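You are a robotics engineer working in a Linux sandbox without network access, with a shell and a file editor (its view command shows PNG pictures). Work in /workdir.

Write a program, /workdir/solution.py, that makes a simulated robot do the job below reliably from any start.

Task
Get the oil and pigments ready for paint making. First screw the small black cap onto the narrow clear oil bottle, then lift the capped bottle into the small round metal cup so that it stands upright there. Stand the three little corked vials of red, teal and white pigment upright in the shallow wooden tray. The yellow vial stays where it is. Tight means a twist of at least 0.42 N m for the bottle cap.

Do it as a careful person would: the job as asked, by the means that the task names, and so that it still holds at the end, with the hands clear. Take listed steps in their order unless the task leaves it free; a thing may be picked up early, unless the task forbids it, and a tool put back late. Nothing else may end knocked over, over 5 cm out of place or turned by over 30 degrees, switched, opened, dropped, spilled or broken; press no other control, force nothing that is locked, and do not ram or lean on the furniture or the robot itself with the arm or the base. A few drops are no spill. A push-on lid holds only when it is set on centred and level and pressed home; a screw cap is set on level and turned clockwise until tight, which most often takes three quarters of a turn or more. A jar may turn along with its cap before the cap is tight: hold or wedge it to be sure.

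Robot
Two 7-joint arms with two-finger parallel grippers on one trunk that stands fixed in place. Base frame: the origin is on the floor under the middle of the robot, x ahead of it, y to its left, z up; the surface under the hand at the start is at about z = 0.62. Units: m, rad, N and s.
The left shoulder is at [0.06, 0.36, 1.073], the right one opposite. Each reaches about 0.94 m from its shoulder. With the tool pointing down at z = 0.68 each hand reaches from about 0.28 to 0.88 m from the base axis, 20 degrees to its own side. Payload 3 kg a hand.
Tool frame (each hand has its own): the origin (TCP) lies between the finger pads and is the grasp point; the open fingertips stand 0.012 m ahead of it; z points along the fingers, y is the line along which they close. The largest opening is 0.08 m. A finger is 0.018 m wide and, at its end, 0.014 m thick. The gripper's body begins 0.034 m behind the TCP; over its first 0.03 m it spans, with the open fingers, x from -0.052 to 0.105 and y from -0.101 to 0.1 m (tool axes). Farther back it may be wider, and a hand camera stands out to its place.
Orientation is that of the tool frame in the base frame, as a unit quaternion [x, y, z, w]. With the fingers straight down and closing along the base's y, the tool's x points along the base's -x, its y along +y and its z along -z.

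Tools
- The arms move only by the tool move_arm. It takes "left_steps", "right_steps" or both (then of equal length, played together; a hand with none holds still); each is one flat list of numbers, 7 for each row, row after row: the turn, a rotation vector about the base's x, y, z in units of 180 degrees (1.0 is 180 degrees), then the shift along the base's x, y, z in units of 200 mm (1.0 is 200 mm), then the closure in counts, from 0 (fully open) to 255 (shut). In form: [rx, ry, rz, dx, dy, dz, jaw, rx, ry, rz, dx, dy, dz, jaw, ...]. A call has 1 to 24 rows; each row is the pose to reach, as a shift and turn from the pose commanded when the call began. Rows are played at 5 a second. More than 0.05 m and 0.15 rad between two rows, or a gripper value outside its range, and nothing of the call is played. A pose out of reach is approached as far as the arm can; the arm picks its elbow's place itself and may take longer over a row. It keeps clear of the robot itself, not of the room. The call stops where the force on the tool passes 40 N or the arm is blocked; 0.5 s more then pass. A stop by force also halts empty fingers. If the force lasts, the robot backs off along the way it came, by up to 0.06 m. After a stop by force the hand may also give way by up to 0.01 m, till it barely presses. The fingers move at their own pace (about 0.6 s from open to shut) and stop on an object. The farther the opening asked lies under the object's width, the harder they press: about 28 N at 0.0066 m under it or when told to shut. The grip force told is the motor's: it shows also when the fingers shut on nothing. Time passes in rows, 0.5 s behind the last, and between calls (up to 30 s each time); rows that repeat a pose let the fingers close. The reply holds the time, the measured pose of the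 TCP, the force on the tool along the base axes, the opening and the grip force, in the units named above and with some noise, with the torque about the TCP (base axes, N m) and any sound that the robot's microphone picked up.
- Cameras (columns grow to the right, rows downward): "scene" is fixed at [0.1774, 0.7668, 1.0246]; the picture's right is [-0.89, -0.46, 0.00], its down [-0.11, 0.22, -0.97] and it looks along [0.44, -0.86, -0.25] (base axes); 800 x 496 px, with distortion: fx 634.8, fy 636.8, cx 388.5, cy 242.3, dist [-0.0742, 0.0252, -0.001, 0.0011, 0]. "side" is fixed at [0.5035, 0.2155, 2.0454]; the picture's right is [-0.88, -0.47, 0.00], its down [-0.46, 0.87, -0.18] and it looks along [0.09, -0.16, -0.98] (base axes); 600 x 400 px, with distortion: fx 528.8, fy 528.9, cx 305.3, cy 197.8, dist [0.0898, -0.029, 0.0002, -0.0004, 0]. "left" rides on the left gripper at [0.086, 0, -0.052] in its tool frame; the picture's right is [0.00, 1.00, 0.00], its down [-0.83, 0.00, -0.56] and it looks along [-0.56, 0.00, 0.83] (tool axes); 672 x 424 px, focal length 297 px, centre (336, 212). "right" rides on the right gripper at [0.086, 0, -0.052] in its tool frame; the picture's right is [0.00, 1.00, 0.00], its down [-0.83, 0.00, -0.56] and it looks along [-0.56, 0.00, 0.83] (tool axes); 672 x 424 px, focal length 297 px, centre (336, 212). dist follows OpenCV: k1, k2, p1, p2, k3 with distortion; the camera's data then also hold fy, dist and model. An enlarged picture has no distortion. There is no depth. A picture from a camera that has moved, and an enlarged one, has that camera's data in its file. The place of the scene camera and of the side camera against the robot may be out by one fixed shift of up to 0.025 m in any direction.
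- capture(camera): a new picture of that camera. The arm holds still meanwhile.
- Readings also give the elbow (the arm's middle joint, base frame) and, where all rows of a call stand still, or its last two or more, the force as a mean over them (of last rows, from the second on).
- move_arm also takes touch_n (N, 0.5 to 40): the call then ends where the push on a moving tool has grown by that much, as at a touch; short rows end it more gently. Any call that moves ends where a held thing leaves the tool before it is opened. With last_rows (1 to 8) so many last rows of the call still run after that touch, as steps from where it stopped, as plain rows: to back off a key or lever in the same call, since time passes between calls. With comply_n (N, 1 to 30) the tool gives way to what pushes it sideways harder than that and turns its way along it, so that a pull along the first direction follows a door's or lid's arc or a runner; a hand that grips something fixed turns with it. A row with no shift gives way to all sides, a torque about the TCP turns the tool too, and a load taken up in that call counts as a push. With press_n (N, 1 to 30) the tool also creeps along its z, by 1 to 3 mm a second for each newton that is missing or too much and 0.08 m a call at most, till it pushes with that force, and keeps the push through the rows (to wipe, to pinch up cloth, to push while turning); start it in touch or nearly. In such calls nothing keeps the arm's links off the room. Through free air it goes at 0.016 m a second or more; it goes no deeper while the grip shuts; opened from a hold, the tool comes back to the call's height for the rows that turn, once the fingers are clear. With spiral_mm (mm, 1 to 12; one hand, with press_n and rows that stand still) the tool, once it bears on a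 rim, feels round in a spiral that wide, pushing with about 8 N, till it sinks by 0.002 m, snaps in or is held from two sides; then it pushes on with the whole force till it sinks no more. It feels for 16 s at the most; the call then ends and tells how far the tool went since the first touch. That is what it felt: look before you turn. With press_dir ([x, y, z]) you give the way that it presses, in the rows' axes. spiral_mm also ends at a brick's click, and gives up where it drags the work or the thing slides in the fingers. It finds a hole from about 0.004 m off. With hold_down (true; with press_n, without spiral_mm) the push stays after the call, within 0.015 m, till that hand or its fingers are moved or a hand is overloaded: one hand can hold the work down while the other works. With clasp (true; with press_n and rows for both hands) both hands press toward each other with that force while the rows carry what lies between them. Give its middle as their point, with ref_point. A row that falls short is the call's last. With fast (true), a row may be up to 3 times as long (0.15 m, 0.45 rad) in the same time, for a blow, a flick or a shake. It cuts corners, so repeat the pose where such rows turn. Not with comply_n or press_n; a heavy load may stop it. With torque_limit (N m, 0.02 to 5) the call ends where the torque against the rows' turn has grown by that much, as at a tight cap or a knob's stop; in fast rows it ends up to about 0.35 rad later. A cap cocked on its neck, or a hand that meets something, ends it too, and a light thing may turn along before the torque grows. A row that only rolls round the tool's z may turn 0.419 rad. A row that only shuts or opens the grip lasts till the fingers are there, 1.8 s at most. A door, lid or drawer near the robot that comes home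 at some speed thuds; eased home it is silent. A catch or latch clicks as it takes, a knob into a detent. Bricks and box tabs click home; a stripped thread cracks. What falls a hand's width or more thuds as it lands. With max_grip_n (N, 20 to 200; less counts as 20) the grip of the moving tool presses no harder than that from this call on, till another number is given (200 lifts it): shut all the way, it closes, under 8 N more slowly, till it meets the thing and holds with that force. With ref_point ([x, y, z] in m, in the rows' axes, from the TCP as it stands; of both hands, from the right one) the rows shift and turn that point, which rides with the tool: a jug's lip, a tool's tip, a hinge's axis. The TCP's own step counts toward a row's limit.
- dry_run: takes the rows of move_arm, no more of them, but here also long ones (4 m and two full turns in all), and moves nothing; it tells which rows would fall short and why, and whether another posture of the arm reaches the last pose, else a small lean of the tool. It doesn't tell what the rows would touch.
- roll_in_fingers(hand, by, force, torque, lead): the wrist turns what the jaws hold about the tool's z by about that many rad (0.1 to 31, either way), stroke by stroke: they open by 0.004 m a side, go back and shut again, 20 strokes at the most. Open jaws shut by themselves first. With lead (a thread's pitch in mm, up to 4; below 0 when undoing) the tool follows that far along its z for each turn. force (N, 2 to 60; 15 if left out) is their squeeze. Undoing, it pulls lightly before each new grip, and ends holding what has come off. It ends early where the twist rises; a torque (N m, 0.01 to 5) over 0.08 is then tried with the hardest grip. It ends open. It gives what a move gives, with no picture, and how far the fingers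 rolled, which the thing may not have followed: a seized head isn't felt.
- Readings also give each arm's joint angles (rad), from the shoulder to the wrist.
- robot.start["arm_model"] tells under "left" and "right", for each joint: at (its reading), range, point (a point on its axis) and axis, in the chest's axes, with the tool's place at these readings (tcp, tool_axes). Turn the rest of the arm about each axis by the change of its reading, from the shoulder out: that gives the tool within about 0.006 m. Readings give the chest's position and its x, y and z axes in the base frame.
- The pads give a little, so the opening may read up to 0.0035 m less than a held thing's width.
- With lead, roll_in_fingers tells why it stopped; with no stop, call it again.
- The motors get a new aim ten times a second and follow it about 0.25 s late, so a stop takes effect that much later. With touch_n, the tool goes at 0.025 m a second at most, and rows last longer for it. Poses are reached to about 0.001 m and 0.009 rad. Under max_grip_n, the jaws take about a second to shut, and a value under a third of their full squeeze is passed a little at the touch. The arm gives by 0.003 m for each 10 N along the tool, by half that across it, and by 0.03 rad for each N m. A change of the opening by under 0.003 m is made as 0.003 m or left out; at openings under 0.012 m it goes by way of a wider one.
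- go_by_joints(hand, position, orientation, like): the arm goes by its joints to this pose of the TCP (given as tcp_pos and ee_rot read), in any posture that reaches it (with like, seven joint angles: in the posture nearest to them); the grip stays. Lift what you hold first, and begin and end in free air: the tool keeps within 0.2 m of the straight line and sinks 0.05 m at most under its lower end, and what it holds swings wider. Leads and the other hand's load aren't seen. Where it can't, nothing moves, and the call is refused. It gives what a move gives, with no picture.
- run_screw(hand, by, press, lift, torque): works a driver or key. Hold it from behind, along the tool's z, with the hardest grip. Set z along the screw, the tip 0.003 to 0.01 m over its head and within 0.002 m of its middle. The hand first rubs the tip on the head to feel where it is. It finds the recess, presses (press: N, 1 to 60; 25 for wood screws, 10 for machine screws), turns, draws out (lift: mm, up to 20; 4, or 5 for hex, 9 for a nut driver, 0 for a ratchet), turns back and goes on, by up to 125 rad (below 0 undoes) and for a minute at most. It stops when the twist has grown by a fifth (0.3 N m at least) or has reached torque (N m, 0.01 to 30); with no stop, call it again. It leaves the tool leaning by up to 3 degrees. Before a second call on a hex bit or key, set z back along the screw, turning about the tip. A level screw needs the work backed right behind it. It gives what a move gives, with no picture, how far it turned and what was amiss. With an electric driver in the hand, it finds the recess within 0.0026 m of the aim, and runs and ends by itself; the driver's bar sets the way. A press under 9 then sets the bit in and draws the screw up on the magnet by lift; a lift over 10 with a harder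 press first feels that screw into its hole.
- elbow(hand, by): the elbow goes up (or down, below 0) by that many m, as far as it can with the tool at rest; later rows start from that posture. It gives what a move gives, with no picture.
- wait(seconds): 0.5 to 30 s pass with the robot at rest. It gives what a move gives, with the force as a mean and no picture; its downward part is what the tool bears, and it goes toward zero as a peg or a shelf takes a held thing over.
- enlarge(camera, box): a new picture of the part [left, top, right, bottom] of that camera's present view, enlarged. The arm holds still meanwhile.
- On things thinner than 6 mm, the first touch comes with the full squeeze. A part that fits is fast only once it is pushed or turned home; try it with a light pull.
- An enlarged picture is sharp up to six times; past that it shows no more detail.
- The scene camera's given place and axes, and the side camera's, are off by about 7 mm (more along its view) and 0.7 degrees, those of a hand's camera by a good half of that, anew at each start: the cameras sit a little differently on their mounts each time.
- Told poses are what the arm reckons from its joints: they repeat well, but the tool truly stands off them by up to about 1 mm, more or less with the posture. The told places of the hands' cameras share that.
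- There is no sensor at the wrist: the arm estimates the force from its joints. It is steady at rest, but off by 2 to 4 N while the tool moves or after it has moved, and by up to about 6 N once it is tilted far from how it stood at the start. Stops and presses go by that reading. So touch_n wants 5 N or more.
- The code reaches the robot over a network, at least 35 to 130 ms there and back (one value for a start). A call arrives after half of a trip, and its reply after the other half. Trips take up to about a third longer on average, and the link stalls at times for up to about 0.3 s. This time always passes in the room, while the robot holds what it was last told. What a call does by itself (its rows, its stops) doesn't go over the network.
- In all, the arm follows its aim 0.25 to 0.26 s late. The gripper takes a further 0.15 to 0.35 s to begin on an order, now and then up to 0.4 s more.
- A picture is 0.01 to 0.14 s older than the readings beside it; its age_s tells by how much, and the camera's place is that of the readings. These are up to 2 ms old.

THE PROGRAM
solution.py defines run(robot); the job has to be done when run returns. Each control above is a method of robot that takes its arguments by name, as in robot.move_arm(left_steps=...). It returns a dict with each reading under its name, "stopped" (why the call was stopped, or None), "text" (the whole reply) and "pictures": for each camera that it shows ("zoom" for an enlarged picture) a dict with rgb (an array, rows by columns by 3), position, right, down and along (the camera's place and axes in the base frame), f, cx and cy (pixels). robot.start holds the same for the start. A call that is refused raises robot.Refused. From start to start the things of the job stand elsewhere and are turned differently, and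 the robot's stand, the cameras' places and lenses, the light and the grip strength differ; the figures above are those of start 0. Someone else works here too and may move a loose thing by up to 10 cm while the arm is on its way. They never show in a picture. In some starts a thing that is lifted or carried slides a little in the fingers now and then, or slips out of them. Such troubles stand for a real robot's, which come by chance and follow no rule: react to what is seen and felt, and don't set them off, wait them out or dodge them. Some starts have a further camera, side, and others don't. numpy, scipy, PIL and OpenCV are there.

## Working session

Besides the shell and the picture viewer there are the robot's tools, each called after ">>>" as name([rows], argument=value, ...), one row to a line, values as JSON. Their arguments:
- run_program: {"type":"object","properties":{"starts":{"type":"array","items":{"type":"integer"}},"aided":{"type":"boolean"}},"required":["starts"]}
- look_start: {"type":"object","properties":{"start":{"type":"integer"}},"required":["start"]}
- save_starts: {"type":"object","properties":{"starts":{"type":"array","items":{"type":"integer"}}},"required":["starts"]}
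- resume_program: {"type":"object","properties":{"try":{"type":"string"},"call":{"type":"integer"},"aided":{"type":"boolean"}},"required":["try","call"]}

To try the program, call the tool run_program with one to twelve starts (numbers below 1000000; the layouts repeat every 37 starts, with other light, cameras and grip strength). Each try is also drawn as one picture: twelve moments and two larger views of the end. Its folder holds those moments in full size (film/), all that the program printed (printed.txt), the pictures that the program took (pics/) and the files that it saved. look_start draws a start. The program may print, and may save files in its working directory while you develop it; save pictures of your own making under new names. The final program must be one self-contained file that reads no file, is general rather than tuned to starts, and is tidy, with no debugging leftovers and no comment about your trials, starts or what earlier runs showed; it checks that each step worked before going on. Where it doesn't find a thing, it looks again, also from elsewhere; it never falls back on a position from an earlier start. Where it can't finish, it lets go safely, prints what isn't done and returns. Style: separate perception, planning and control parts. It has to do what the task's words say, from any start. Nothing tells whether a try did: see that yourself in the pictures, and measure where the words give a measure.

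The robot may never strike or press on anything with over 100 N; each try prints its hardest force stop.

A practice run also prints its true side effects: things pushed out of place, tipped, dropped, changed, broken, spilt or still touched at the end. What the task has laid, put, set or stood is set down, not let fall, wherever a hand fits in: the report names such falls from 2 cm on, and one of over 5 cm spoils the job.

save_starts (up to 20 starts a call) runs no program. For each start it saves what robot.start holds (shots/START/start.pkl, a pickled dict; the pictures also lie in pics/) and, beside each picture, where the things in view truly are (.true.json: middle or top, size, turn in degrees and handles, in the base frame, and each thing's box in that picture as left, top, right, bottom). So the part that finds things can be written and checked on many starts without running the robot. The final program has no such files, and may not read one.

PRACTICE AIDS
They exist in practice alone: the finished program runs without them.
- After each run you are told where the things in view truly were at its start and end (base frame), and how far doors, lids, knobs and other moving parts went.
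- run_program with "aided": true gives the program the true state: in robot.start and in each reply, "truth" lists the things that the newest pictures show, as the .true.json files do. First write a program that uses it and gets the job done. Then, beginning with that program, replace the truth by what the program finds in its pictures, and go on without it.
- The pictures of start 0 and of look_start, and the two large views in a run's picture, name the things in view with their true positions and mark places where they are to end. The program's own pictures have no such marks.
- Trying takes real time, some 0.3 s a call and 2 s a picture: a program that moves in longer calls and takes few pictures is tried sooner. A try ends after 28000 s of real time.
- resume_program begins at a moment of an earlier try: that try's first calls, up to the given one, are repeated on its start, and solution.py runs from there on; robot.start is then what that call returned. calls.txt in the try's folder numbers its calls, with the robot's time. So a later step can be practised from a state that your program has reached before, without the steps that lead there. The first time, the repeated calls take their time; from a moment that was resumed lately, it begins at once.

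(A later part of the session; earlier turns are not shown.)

```bash
cd /workdir; ls; wc -l parts/*; cat build.py
```

```text
build.py
dev
mont.py
old
parts
pics
runs
shots
solution.py
start0
tools_lay.py
tools_lay2.py
   173 parts/0_common.py
   535 parts/1_perception.py
   732 parts/2_planning.py
   581 parts/3_control.py
  2021 total
import sys,glob
parts=sorted(glob.glob('/workdir/parts/[0-9]_*.py'))
src='\n\n'.join(open(p).read().rstrip('\n')+'\n' for p in parts)
open('/workdir/dev/sol.py','w').write(src)
if len(sys.argv)>1:
    extra='' if sys.argv[1]=='final' else '\n\n'+open(f'/workdir/dev/{sys.argv[1]}.py').read()
    open('/workdir/solution.py','w').write(src+extra)
print(src.count('\n'),'lines')
```

```bash
cd /workdir; cat parts/0_common.py; sed -n 1,420p parts/1_perception.py
```

```text
"""Cap the oil bottle, stand it in the metal cup, and stand three pigment vials in the tray.

The file has four parts: what the things look like and measure, perception (hand cameras),
planning (kinematics, clearances, grips and routes) and control (moves, checks and the job).
"""
import heapq
from collections import Counter
from dataclasses import dataclass, field, replace
from functools import partial
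from itertools import combinations, islice, product

import cv2
import numpy as np
from scipy.spatial.transform import Rotation

# ======================================================================================
# The things and the bench
# ======================================================================================

HANDS = ("left", "right")
OTHER = {"left": "right", "right": "left"}
SIDE = {"left": 1.0, "right": -1.0}
UP = np.array([0.0, 0.0, 1.0])
BENCH_Z = 0.62

VIALS = ("red", "teal", "white")
TRAY_HALF = np.array([0.0825, 0.0675])
TRAY_HEIGHT, TRAY_WALL, TRAY_FLOOR = 0.03, 0.008, 0.005
CUP_FLOOR = 0.008
NECK_TOP, RING_HEIGHT, BODY_HEIGHT = 0.168, 0.1512, 0.07
SEATED, PITCH = 0.009, 0.004
FAN_FOOT, FAN_HEAD, FAN_HEAD_HEIGHT, FAN_HEAD_AHEAD = 0.1, 0.14, 0.265, 0.025


@dataclass(frozen=True, eq=False)
class Shape:
    """A round thing as a stack of (radius, bottom, top), where the fingers take it, and how low it is carried.

    A bottle is carried so high that, should it slip, it stands free of the fingers and is not dragged over.
    """
    stack: tuple
    grip_height: float = 0.0
    grip_width: float = 0.0
    carry_height: float = 0.016

    @property
    def radius(self):
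        return self.stack[0][0]

    @property
    def height(self):
        return self.stack[-1][2]


VIAL = Shape(((0.012, 0.0, 0.045), (0.0093, 0.045, 0.057)), 0.035, 0.024)
CAP = Shape(((0.017, 0.0, 0.016),), 0.014, 0.034)
CUP = Shape(((0.04, 0.0, 0.06),))
OPEN_BOTTLE = Shape(((0.032, 0.0, 0.115), (0.026, 0.115, 0.135), (0.017, 0.135, NECK_TOP)), 0.161, 0.028, 0.03)
CAPPED_BOTTLE = Shape(OPEN_BOTTLE.stack[:2] + ((0.017, 0.135, 0.172),), 0.164, 0.034, 0.03)
TRAY = Shape(((float(np.hypot(*TRAY_HALF)), 0.0, TRAY_HEIGHT),))
SHAPES = dict(tray=TRAY, cup=CUP, bottle=OPEN_BOTTLE, red=VIAL, teal=VIAL, yellow=VIAL, white=VIAL, cap=CAP)


@dataclass
class Thing:
    """A loose thing: pos is the middle of its foot, the third column of rot is its axis."""
    name: str
    shape: Shape
    pos: np.ndarray
    rot: np.ndarray = field(default_factory=lambda: np.eye(3))

    @property
    def axis(self):
        return self.rot[:, 2]

    @property
    def upright(self):
        return self.axis[2] > 0.9

    @property
    def lying(self):
        return abs(self.axis[2]) < 0.7

    @property
    def middle(self):
        return self.pos + self.axis * self.shape.height / 2

    @property
    def grip_point(self):
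        return self.pos + self.axis * min(self.shape.grip_height, np.inf if self.upright else BODY_HEIGHT)

    @property
    def grip_width(self):
        return self.shape.grip_width if self.upright else 2 * self.shape.radius

    def sole(self, up=UP):
        """The point under the thing's middle that is level with its lowest point."""
        return self.middle - up * (abs(self.axis @ up) * self.shape.height / 2 + norm(np.cross(self.axis, up)) * self.shape.radius)

    def turned(self, rotation):
        return replace(self, pos=self.middle + rotation @ (self.pos - self.middle), rot=rotation @ self.rot)

    def local(self, points):
        return (points - self.pos) @ self.rot

    def seen_from(self, pos, rot):
        """The thing in the frame of a tool at that pose."""
        return replace(self, pos=(self.pos - pos) @ rot, rot=rot.T @ self.rot)

    def carried_to(self, pos, rot):
        """The thing, given in the tool's frame, with the tool at that pose."""
        return replace(self, pos=pos + rot @ self.pos, rot=rot @ self.rot)


@dataclass
class Bench:
    """The bench top's corners, the fan's foot, and the footprints of whatever else stands on it."""
    low: np.ndarray
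    high: np.ndarray
    fan: np.ndarray = None
    clutter: tuple = ()

    def holds(self, points, margin):
        return ((points[..., :2] >= self.low + margin) & (points[..., :2] <= self.high - margin)).all(-1)


class Trouble(Exception):
    """A step did not go as planned; the job looks again and starts that step anew."""


class Impasse(Trouble):
    """A step can't be begun as things are."""


def norm(v):
    return np.linalg.norm(v, axis=-1)


def unit(v):
    return v / np.maximum(norm(v), 1e-12)[..., None]


def ramp(value, low, high):
    return np.clip((value - low) / (high - low), 0, 1)


def turn(vector):
    """Rotation matrices from rotation vectors of any batch shape."""
    vector = np.asarray(vector, float)
    return Rotation.from_rotvec(vector.reshape(-1, 3)).as_matrix().reshape(vector.shape + (3,))


def turn_between(start, end):
    """Rotation vectors, in base axes, that take the orientations start to end."""
    delta = end @ np.swapaxes(start, -1, -2)
    return Rotation.from_matrix(delta.reshape(-1, 3, 3)).as_rotvec().reshape(delta.shape[:-1])


def yawed(angle):
    return turn(np.multiply.outer(angle, UP))


def aligning(axis, target=UP):
    """The smallest rotation that lays axis along target."""
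    return turn(unit(np.cross(axis, target)) * np.arccos(np.clip(axis @ target, -1, 1)))


def tool_rotation(heading, tilt):
    """Fingers down and closing across heading, then swung toward heading by tilt.

    The camera is on the low side of the hand for a positive tilt, on the high side for a negative one.
    """
    return yawed(heading) @ turn(np.multiply.outer(tilt, [0.0, -1.0, 0.0])) @ np.diag([-1.0, 1.0, -1.0])
# ======================================================================================
# Perception: pictures and the cameras' mounts
# ======================================================================================

NO_BALLS = np.zeros((0, 4))


def sample(image, pixels):
    """The image's values at pixels of any batch shape, interpolated; zero outside the image."""
    flat = np.ascontiguousarray(pixels, np.float32).reshape(-1, pixels.shape[-2], 2)
    return cv2.remap(image, flat, None, cv2.INTER_LINEAR).reshape(pixels.shape[:-1] + image.shape[2:])


def bench_grid(step):
    """Points that cover all of the bench's plane within the robot's sight."""
    x, y = np.meshgrid(np.arange(0.15, 1.25, step), np.arange(-0.75, 0.75, step), indexing="ij")
    return np.stack([x, y, np.full_like(x, BENCH_Z)], -1)


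def box_corners(low, high):
    return np.array(np.meshgrid(*zip(low, high))).reshape(3, -1).T


class View:
    """One picture of a hand's camera, with what stood in front of it."""

    def __init__(self, hand, picture, pose, opening, other_arm, load):
        self.hand, self.pose, self.opening, self.other_arm, self.load = hand, pose, opening, other_arm, load
        red, green, blue = np.moveaxis(np.log(cv2.GaussianBlur(picture["rgb"].astype(np.float32), (0, 0), 0.6) + 8), -1, 0)
        self.colour = np.stack([(red + green + blue) / 3, red - green, green - blue], -1)
        self.focal, self.centre = picture["f"], np.array([picture["cx"], picture["cy"]]) - 0.5
        self.told_origin = np.array(picture["position"])
        self.told_axes = Rotation.from_matrix(np.stack([picture[key] for key in ("right", "down", "along")], 1)).as_matrix()
        self.mount(np.zeros(6))
        self.clear, self.wood = self.beside_fingers(), np.zeros(3, np.float32)

    def mount(self, error):
        """Correct the camera's told place by a shift and a turn in its own axes."""
        self.origin, self.axes = self.told_origin + self.told_axes @ error[:3], self.told_axes @ turn(error[3:])

    def project(self, points):
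        local = (points - self.origin) @ self.axes
        return self.centre + self.focal * local[..., :2] / np.maximum(local[..., 2:], 1e-3)

    def on_plane(self, pixels, height):
        rays = np.concatenate([(pixels - self.centre) / self.focal, np.ones_like(pixels[..., :1])], -1) @ self.axes.T
        return self.origin + rays * (height - self.origin[2]) / np.minimum(rays[..., 2:], -1e-3)

    def beside_fingers(self):
        """A mask of the pixels that the hand's own fingers leave free."""
        clear = np.pad(np.ones(np.subtract(self.colour.shape[:2], 6), np.float32), 3)
        gap, (pos, rot) = self.opening / 2, self.pose
        tip = box_corners((-0.0105, gap - 0.001, -0.011), (0.0105, gap + 0.016, 0.0135))
        root = box_corners((-0.012, gap + 0.004, -0.05), (0.012, gap + 0.031, -0.032))
        for side in (-1, 1):
            hull = cv2.convexHull(self.project(pos + np.vstack([tip, root]) * (1, side, 1) @ rot.T).astype(np.int32))
            cv2.fillConvexPoly(clear, hull, 0.0)
        return clear

    def shows(self, points, balls=NO_BALLS):
        """Which points lie in the picture, hidden neither by the arms nor by the balls."""
        balls = np.vstack([self.other_arm, balls])
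        rays, centres = points - self.origin, balls[:, :3] - self.origin
        along = unit(rays) @ centres.T
        hidden = (along > 0) & (along < norm(rays)[..., None]) & (norm(centres) ** 2 - along ** 2 < balls[:, 3] ** 2)
        return (sample(self.clear, self.project(points)) > 0.99) & ~hidden.any(-1)

    def painted(self, paint, points):
        """How much the picture looks like that paint at the points, from 0 to 1."""
        return likeness(paint, sample(self.colour, self.project(points)) - self.wood)


def wood_colour(views):
    """The usual colour of the bench's middle in these views."""
    grid = bench_grid(0.01)
    middle = grid[(np.abs(grid[..., :2] - (0.65, 0.0)) < (0.2, 0.35)).all(-1)]
    return np.median(np.vstack([sample(view.colour, view.project(middle))[view.shows(middle)] for view in views]), axis=0)


def likeness(paint, colour):
    """How much colours look like a paint. They are logs of brightness, red/green and green/blue, less the wood's."""
    light, red, yellow = np.moveaxis(colour, -1, 0)
    plain = ramp(np.abs(red), 0.45, 0.3) * ramp(np.abs(yellow), 0.55, 0.4)
    grey = -red - yellow
    return {
        "wood": lambda: ramp(np.hypot(red, yellow), 0.14, 0.06) * ramp(light, -0.8, -0.5),
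        "bench": lambda: ramp(grey, 0.22, 0.12) * ramp(grey, -0.3, -0.2) * plain * ramp(light, -1.0, -0.7),
        "red": lambda: ramp(red, 0.2, 0.4),
        "teal": lambda: ramp(-red, 0.25, 0.45),
        "yellow": lambda: ramp(yellow - red, 0.3, 0.5),
        "white": lambda: plain * ramp(grey, 0.03, 0.12) * ramp(light, -1.1, -0.8),
        "cork": lambda: plain * ramp(grey, 0.02, -0.08),
        "tray": lambda: plain * ramp(grey, -0.02, -0.1),
        "metal": lambda: plain * ramp(grey, 0.15, 0.28) * ramp(light, -1.4, -1.1),
        "oil": lambda: plain * ramp(grey, 0.08, 0.18) * ramp(light, 0.1, -0.1),
        "glass": lambda: plain * ramp(grey, -0.04, 0.04),
        "ring": lambda: plain * ramp(light, -0.25, -0.6),
        "black": lambda: plain * np.maximum(ramp(light, -0.55, -0.85), ramp(grey, 0.2, 0.3) * ramp(light, 0.3, 0.0)),
    }[paint]()


class Calibration:
    """Finds how the hands' cameras sit on their mounts by matching the bench's grain between views."""
    STEP, PATCH = 0.0015, 20
    MOUNT_SPREAD, POSE_SPREAD = (0.004, 0.004, 0.009, 0.007, 0.007, 0.007), (0.0005,) * 3 + (0.001,) * 3

    def __init__(self, views):
        self.views, self.grid = views, bench_grid(self.STEP)
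        self.spreads = np.array(self.MOUNT_SPREAD * 2 + self.POSE_SPREAD * len(views))

    def grain(self, view):
        """The bench's fine texture as seen from above, and where it shows."""
        pixels = view.project(self.grid)
        wood = cv2.erode(np.float32(view.painted("wood", self.grid) * sample(view.clear, pixels) > 0.5), np.ones((9, 9)))
        light = sample(view.colour[..., 0], pixels) * wood
        fine, broad = (cv2.GaussianBlur(light, (0, 0), size) / (cv2.GaussianBlur(wood, (0, 0), size) + 1e-4)
                       for size in (1.2, 5))
        return np.clip(fine - broad, -0.04, 0.04) * wood, wood

    def match(self, patch, around):
        """Where the patch lies in a wider one, in cells from its middle, and how sure that is; or None."""
        scores = cv2.matchTemplate(around, patch, cv2.TM_CCOEFF_NORMED)
        peak = np.array(np.unravel_index(scores.argmax(), scores.shape))
        if scores.max() < 0.6 or peak.min() < 1 or peak.max() > len(scores) - 2:
            return None
        near = scores[peak[0] - 1:peak[0] + 2, peak[1] - 1:peak[1] + 2].astype(float)
        slope = np.array([near[2, 1] - near[0, 1], near[1, 2] - near[1, 0]]) / 2
        skew = (near[0, 2] + near[2, 0] - near[0, 0] - near[2, 2]) / 4
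        bend = np.array([[2 * near[1, 1] - near[0, 1] - near[2, 1], skew], [skew, 2 * near[1, 1] - near[1, 0] - near[1, 2]]])
        if np.linalg.eigvalsh(bend)[0] < 0.004:
            return None
        return peak - len(scores) // 2 + np.linalg.solve(bend, slope), np.linalg.cholesky(bend / (1.05 - near[1, 1])).T

    def matches(self, reach):
        """Rows of (first view, second view, pixel in the first, pixel in the second, weight)."""
        grains, rows, wide = [self.grain(view) for view in self.views], [], self.PATCH + reach
        cells = list(product(*(range(wide, size - wide, 30) for size in self.grid.shape[:2])))
        for a, b in combinations(range(len(self.views)), 2):
            for i, j in cells if self.views[a].hand == self.views[b].hand or (a + b) % 3 == 0 else ():
                patch, around = (np.s_[i - half:i + half + 1, j - half:j + half + 1] for half in (self.PATCH, wide))
                found = (min(grains[a][1][patch].mean(), grains[b][1][patch].mean()) > 0.95
                         and self.match(grains[a][0][patch], grains[b][0][around]))
                if found:
                    rows.append((a, b, self.views[a].project(self.grid[i, j]),
                                 self.views[b].project(self.grid[i, j] + self.STEP * np.r_[found[0], 0]), found[1]))
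        return rows

    def misfit(self, errors, first, second, first_pixels, second_pixels, weights):
        errors, apart = (errors * self.spreads).reshape(-1, 6), np.zeros((len(first), 2))
        for k, view in enumerate(self.views):
            view.mount(errors[HANDS.index(view.hand)] + errors[2 + k])
            apart[first == k] += view.on_plane(first_pixels[first == k], BENCH_Z)[:, :2]
            apart[second == k] -= view.on_plane(second_pixels[second == k], BENCH_Z)[:, :2]
        return (weights @ apart[..., None]).ravel() / 0.0005

    def solve(self):
        """The error of each hand's camera mount, as a shift and a turn."""
        errors, nudges = np.zeros(len(self.spreads)), np.eye(len(self.spreads))
        for reach, tolerances in ((14, (8, 4, 2, 1, 0.5)), (4, (1, 1, 1))):
            columns = [np.array(column) for column in zip(*self.matches(reach))]
            for tolerance in tolerances if columns else ():
                misfit = self.misfit(errors, *columns)
                slopes = np.stack([self.misfit(errors + 1e-3 * nudge, *columns) - misfit for nudge in nudges]) / 1e-3
                weighted = slopes * 0.1 / (1 + (misfit / tolerance) ** 2)
                errors -= np.linalg.solve(weighted @ slopes.T + nudges, weighted @ misfit + errors)
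        return dict(zip(HANDS, (errors * self.spreads).reshape(-1, 6)))


# ======================================================================================
# Perception: fitting the things' outlines to the pictures
# ======================================================================================

@dataclass(frozen=True)
class Part:
    """A convex part of a thing: its corners, and the paint that shows that deep inside its outline.

    A hole has its paint around it, at a negative depth.
    """
    corners: np.ndarray
    paint: str
    depth: float
    samples: int
    opaque: bool = False

    def ball(self, thing):
        middle = self.corners.mean(0)
        return np.r_[thing.pos + thing.rot @ middle, 0.95 * norm(self.corners - middle).max()]


def drum(radius, bottom, top):
    around = np.linspace(0, 2 * np.pi, 32, endpoint=False)
    return np.array([(radius * np.cos(a), radius * np.sin(a), z) for z in sorted({bottom, top}) for a in around])


RING = Part(drum(0.0166, 0.15, 0.152), "ring", 0.0015, 48)
LID = Part(drum(0.0166, 0.1555, 0.171), "black", 0.004, 64, opaque=True)
BOTTLE_BODY = [Part(drum(0.0297, 0.097, 0.097), "oil", 0.006, 32), Part(drum(0.0308, 0.004, 0.11), "glass", 0.004, 32)]
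PARTS = {
    CAP: [Part(drum(0.0165, 0.0, 0.0154), "black", 0.004, 64)],
    CUP: [Part(drum(0.0365, 0.06, 0.06), "metal", 0.005, 48), Part(drum(0.04, 0.06, 0.06), "metal", 0.006, 48)],
    TRAY: [Part(box_corners((-0.0813, -0.0663, 0.0), (0.0813, 0.0663, 0.0297)), "tray", 0.004, 160),
           Part(box_corners((-0.0772, -0.0622, 0.029), (0.0772, 0.0622, 0.029)), "tray", -0.002, 80)],
    OPEN_BOTTLE: [RING, Part(drum(0.0134, RING_HEIGHT, RING_HEIGHT), "ring", -0.0015, 32)] + BOTTLE_BODY,
    CAPPED_BOTTLE: [LID, RING] + BOTTLE_BODY,
}
CORK = Part(drum(0.0094, 0.045, 0.056), "cork", 0.004, 32, opaque=True)


def parts_of(thing):
    """A thing's parts; the opaque ones hide those after them."""
    if thing.shape is VIAL:
        return [CORK, Part(drum(0.0114, 0.045, 0.045), thing.name, 0.004, 16), Part(drum(0.011, 0.0, 0.045), thing.name, 0.005, 56)]
    if thing.shape is CAPPED_BOTTLE and thing.lying:
        return [LID, Part(drum(0.0308, 0.004, 0.11), "glass", 0.004, 96)]
    return PARTS[thing.shape]


def own_screen(shape):
    if shape is TRAY:
        corners = (TRAY_HALF - TRAY_WALL / 2) * np.array([(1, 1), (-1, 1), (-1, -1), (1, -1), (1, 1)])
        return np.array([(*spot, z, 0.009) for side in zip(corners, corners[1:])
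                         for spot in np.linspace(*side, 10, endpoint=False) for z in (0.008, 0.022)])
    return np.array([(0.0, 0.0, z, 1.15 * radius) for radius, bottom, top in shape.stack
                     for z in np.linspace(bottom, top, 3 + int((top - bottom) / radius))[1:-1]])


def screen_balls(things):
    """Balls that hide about as much as the things do."""
    return np.vstack([NO_BALLS] + [np.c_[thing.pos + balls[:, :3] @ thing.rot.T, balls[:, 3]]
                                   for thing in things for balls in [own_screen(thing.shape)]])


def outline(view, thing, part):
    """Points along a part's outline in a view, and the directions in the picture that lead outward from them."""
    corners = thing.pos + part.corners @ thing.rot.T
    loop = corners[cv2.convexHull(view.project(corners).astype(np.float32), returnPoints=False)[:, 0]]
    loop = np.vstack([loop, loop[:1]])
    way = np.r_[0, np.cumsum(norm(np.diff(unit(loop - view.origin), axis=0)))]
    at = way[-1] * (np.arange(part.samples) + np.array([[0.3], [0.5], [0.7]])) / part.samples
    behind, points, ahead = np.stack([np.interp(at, way, column) for column in loop.T], -1)
    return points, unit(view.project(ahead) - view.project(behind))[:, ::-1] * (1, -1)


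@dataclass
class Freedom:
    """The ways in which a thing may be off: rows of a shift and a turn about the pivot, each as far as it may go."""
    twists: np.ndarray
    pivot: np.ndarray

    @classmethod
    def on_bench(cls, thing, reach, swing):
        twists = [(reach, 0, 0, 0, 0, 0), (0, reach, 0, 0, 0, 0), (0, 0, 0, 0, 0, swing)]
        return cls(np.array(twists[:3 if thing.shape is TRAY or thing.lying else 2]), thing.middle)

    @classmethod
    def in_fingers(cls, thing, pos, rot):
        zero = np.zeros(3)
        twists = [np.r_[0.006 * np.cross(rot[:, 1], UP), zero], np.r_[0.014 * UP, zero], np.r_[zero, 0.15 * rot[:, 1]]]
        return cls(np.array(twists[:2 if thing.shape is CAP else 3]), pos)

    def moved(self, thing, amounts):
        shift, spin = np.split(amounts @ self.twists, 2)
        return replace(thing, pos=self.pivot + shift + turn(spin) @ (thing.pos - self.pivot), rot=turn(spin) @ thing.rot)

    def slopes(self, view, points, outward):
        """By how many pixels each twist moves each point of an outline outward."""
        moves = self.twists[:, None, :3] + np.cross(self.twists[:, None, 3:], points - self.pivot)
        return 100 * ((view.project(points + 0.01 * moves) - view.project(points)) * outward).sum(-1).T


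def edge_evidence(view, part, points, stride, reach):
    """For each point of an outline: how much the picture looks like the part's edge, at strides across it."""
    pixels = view.project(points)[:, None] + np.arange(-reach - 8, reach + 9)[:, None] * stride[:, None]
    colours = sample(view.colour, pixels)
    light = np.exp(colours[..., 0])
    step = (((light[:, 6:-2] - light[:, 2:-6]) / cv2.blur(light, (13, 1))[:, 4:-4]) ** 2
            + ((colours[:, 8:, 1:] - colours[:, :-8, 1:]) ** 2).sum(-1))
    edge = (step / (cv2.dilate(step, np.ones((1, 9))) + 0.05 ** 2))[:, 4:-4]
    inward = (part.depth * view.focal / norm(points - view.origin))[:, None, None] * unit(stride)[:, None]
    pixels = pixels[:, 8:-8]
    deep, shallow, outside = (likeness(part.paint, sample(view.colour, pixels + way * inward) - view.wood)
                              for way in (-1, -0.25, 1))
    return edge * np.maximum(deep, shallow) * (1 - 0.4 * outside) * sample(view.clear, pixels)


def read_outlines(thing, views, screens, freedom, scale):
    """For each part in each view: the evidence across its visible outline, and how the freedom moves that outline."""
    for view in views:
        balls = screens
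        for part in parts_of(thing):
            points, outward = outline(view, thing, part)
            shown = view.shows(points, balls)
            if shown.sum() >= 4:
                points, outward = points[shown], outward[shown]
                stride = np.maximum(0.5, 0.0003 * view.focal / ((points - view.origin) @ view.axes[:, 2:]))
                slopes = freedom.slopes(view, points, outward) / stride
                reach = int(min(scale * np.abs(slopes).sum(1).max(), 300)) + 3
                yield edge_evidence(view, part, points, stride * outward, reach), slopes
            if part.opaque:
                balls = np.vstack([balls, part.ball(thing)])


@dataclass
class Fit:
    """A thing laid onto the pictures: the share of its outline found, how many whole outlines showed, and its error."""
    thing: Thing
    score: float
    shown: float
    error: float


def fit_outline(thing, views, screens, freedom, scales=(1, 0.25, 0.06)):
    """Move the thing within its freedom, in finer and finer steps, to where its outline is best borne out."""
    axes = len(freedom.twists)
    steps = np.array(list(product(np.linspace(-1, 1, 15), repeat=axes)))
    amounts = np.zeros(axes)
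    for scale in scales:
        trials, total, count = amounts + scale * steps, 0.0, 1e-9
        for evidence, slopes in read_outlines(freedom.moved(thing, amounts), views, screens, freedom, scale):
            spread = int(scale * np.abs(slopes).sum(1).mean() / 14)
            evidence = cv2.GaussianBlur(cv2.dilate(evidence, np.ones((1, 2 * spread + 1))), (7, 1), 1.5)
            index = np.rint(scale * steps @ slopes.T).astype(int) + evidence.shape[1] // 2
            total = total + evidence[np.arange(len(slopes)), index.clip(0, evidence.shape[1] - 1)].sum(1)
            count += len(slopes)
        amounts = trials[np.argmax(total / count - 0.12 * norm(trials) ** 2)]
    return judge(freedom.moved(thing, amounts), views, screens, freedom)


def judge(thing, views, screens, freedom):
    """How well the thing's outline is borne out, on the whole and in the direction where it is least so."""
    read = list(read_outlines(thing, views, screens, freedom, 0.0))
    if not read:
        return Fit(thing, 0.0, 0.0, np.inf)
    borne = np.concatenate([evidence[:, 1:-1].max(1) for evidence, _ in read])
    slopes = np.vstack([slopes for _, slopes in read])[:, :2] / norm(freedom.twists[:2, :3])
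    angles = np.radians(np.arange(0, 180, 15))
    weights = (slopes @ [np.cos(angles), np.sin(angles)]) ** 2 + 1.0
    whole = sum(part.samples for part in parts_of(thing))
    return Fit(thing, (borne @ weights / weights.sum(0)).min(), len(borne) / whole,
               np.sqrt(whole / ((borne + 1e-6) @ weights).min()))


def wrong_way_round(cap, view, screens):
    """Whether a near view shows the cap's hollow where its smooth top should be, or the reverse."""
    sight = view.origin - cap.middle
    facing = cap.axis @ unit(sight)
    rings = cap.pos + np.array([drum(radius, 0, 0) for radius in (0.012, 0.015)]) @ cap.rot.T
    rings = rings + CAP.height * cap.axis * (facing > 0)
    shown = view.shows(rings, screens).all(0)
    if abs(facing) < 0.5 or norm(sight) > 0.2 or shown.mean() < 0.6:
        return False
    inner, rim = sample(view.colour[..., 0], view.project(rings))[:, shown]
    return (np.median(np.abs(rim - inner)) > 0.25) == (facing > 0)


# ======================================================================================
# Perception: the bench, and keeping track of the things on it
# ======================================================================================

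CELL = 0.005
FOUND, GONE = 0.38, 0.2
MARKS = {VIAL: (None, 0.024, 0.012), CAP: ("ring", 0.008, 0.017), CUP: ("metal", 0.06, 0.04),
         TRAY: ("tray", 0.015, 0.0825), OPEN_BOTTLE: ("oil", 0.08, 0.032), CAPPED_BOTTLE: ("ring", 0.163, 0.017)}


def votes(views, paint, points, screens=NO_BALLS):
    """The share of the views that see that paint at each point, among those that show the point."""
    shown = np.array([view.shows(points, screens) for view in views])
    return (shown * [view.painted(paint, points) for view in views]).sum(0) / (shown.sum(0) + 1e-3)


def disc_mean(image, radius):
    cells = np.arange(-int(radius / CELL), int(radius / CELL) + 1)
    disc = np.hypot(*np.meshgrid(cells, cells)) <= radius / CELL
    return cv2.filter2D(image, -1, disc / disc.sum(), borderType=cv2.BORDER_CONSTANT)


def blobs(image, radius):
    """How much each cell is the middle of a round blob of that radius."""
    return 2 * disc_mean(image, radius) - 2 * disc_mean(image, 1.4 * radius + CELL)


def find_bench(views):
    """The bench's edges, from where the views agree on wood, and the fan, from its round white foot."""
    grid = bench_grid(CELL)
    bare = votes(views, "bench", grid) > 0.7
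    rows, columns = (np.flatnonzero(count > share * count.max())[[0, -1]]
                     for count, share in ((bare.sum(1), 0.15), (bare.sum(0), 0.35)))
    bench = Bench(*grid[rows, columns, :2])
    feet = blobs(votes(views, "white", grid + 0.01 * UP), FAN_FOOT) * bench.holds(grid, FAN_FOOT / 2)
    if feet.max() > 0.5:
        bench.fan = grid[np.unravel_index(feet.argmax(), feet.shape)][:2]
    return bench


def find_clutter(views, bench, things):
    """The footprints of whatever else covers the bench."""
    grid = bench_grid(CELL)
    covered = (votes(views, "bench", grid + 0.022 * UP, screen_balls(things)) < 0.7) & bench.holds(grid, 0.0)
    for thing in things:
        covered &= thing_gap(thing, grid) > 0.025
    if bench.fan is not None:
        covered &= norm(grid[..., :2] - bench.fan) > FAN_FOOT + 0.02
    boxes = cv2.connectedComponentsWithStats(cv2.morphologyEx(np.uint8(covered), cv2.MORPH_OPEN, np.ones((11, 11))))[2][1:]
    return tuple((grid[top, left, :2] - 0.01, grid[top + height - 1, left + width - 1, :2] + 0.01)
                 for left, top, width, height, _ in boxes)


def stances(shape):
    """The ways in which a thing may stand or, having fallen, lie: groups of rotations."""
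    if shape is TRAY:
        return [yawed(np.radians(np.arange(0, 180, 15.0)))]
    lying = yawed(np.radians(np.arange(0, 180 if shape is CAP else 360, 20.0))) @ turn((0.0, np.pi / 2, 0.0))
    return [np.eye(3)[None]] + [lying] * (shape is not CUP)


class Eyes:
    """What is known of the bench and the things on it, kept up to date from the hands' cameras."""

    def __init__(self):
```

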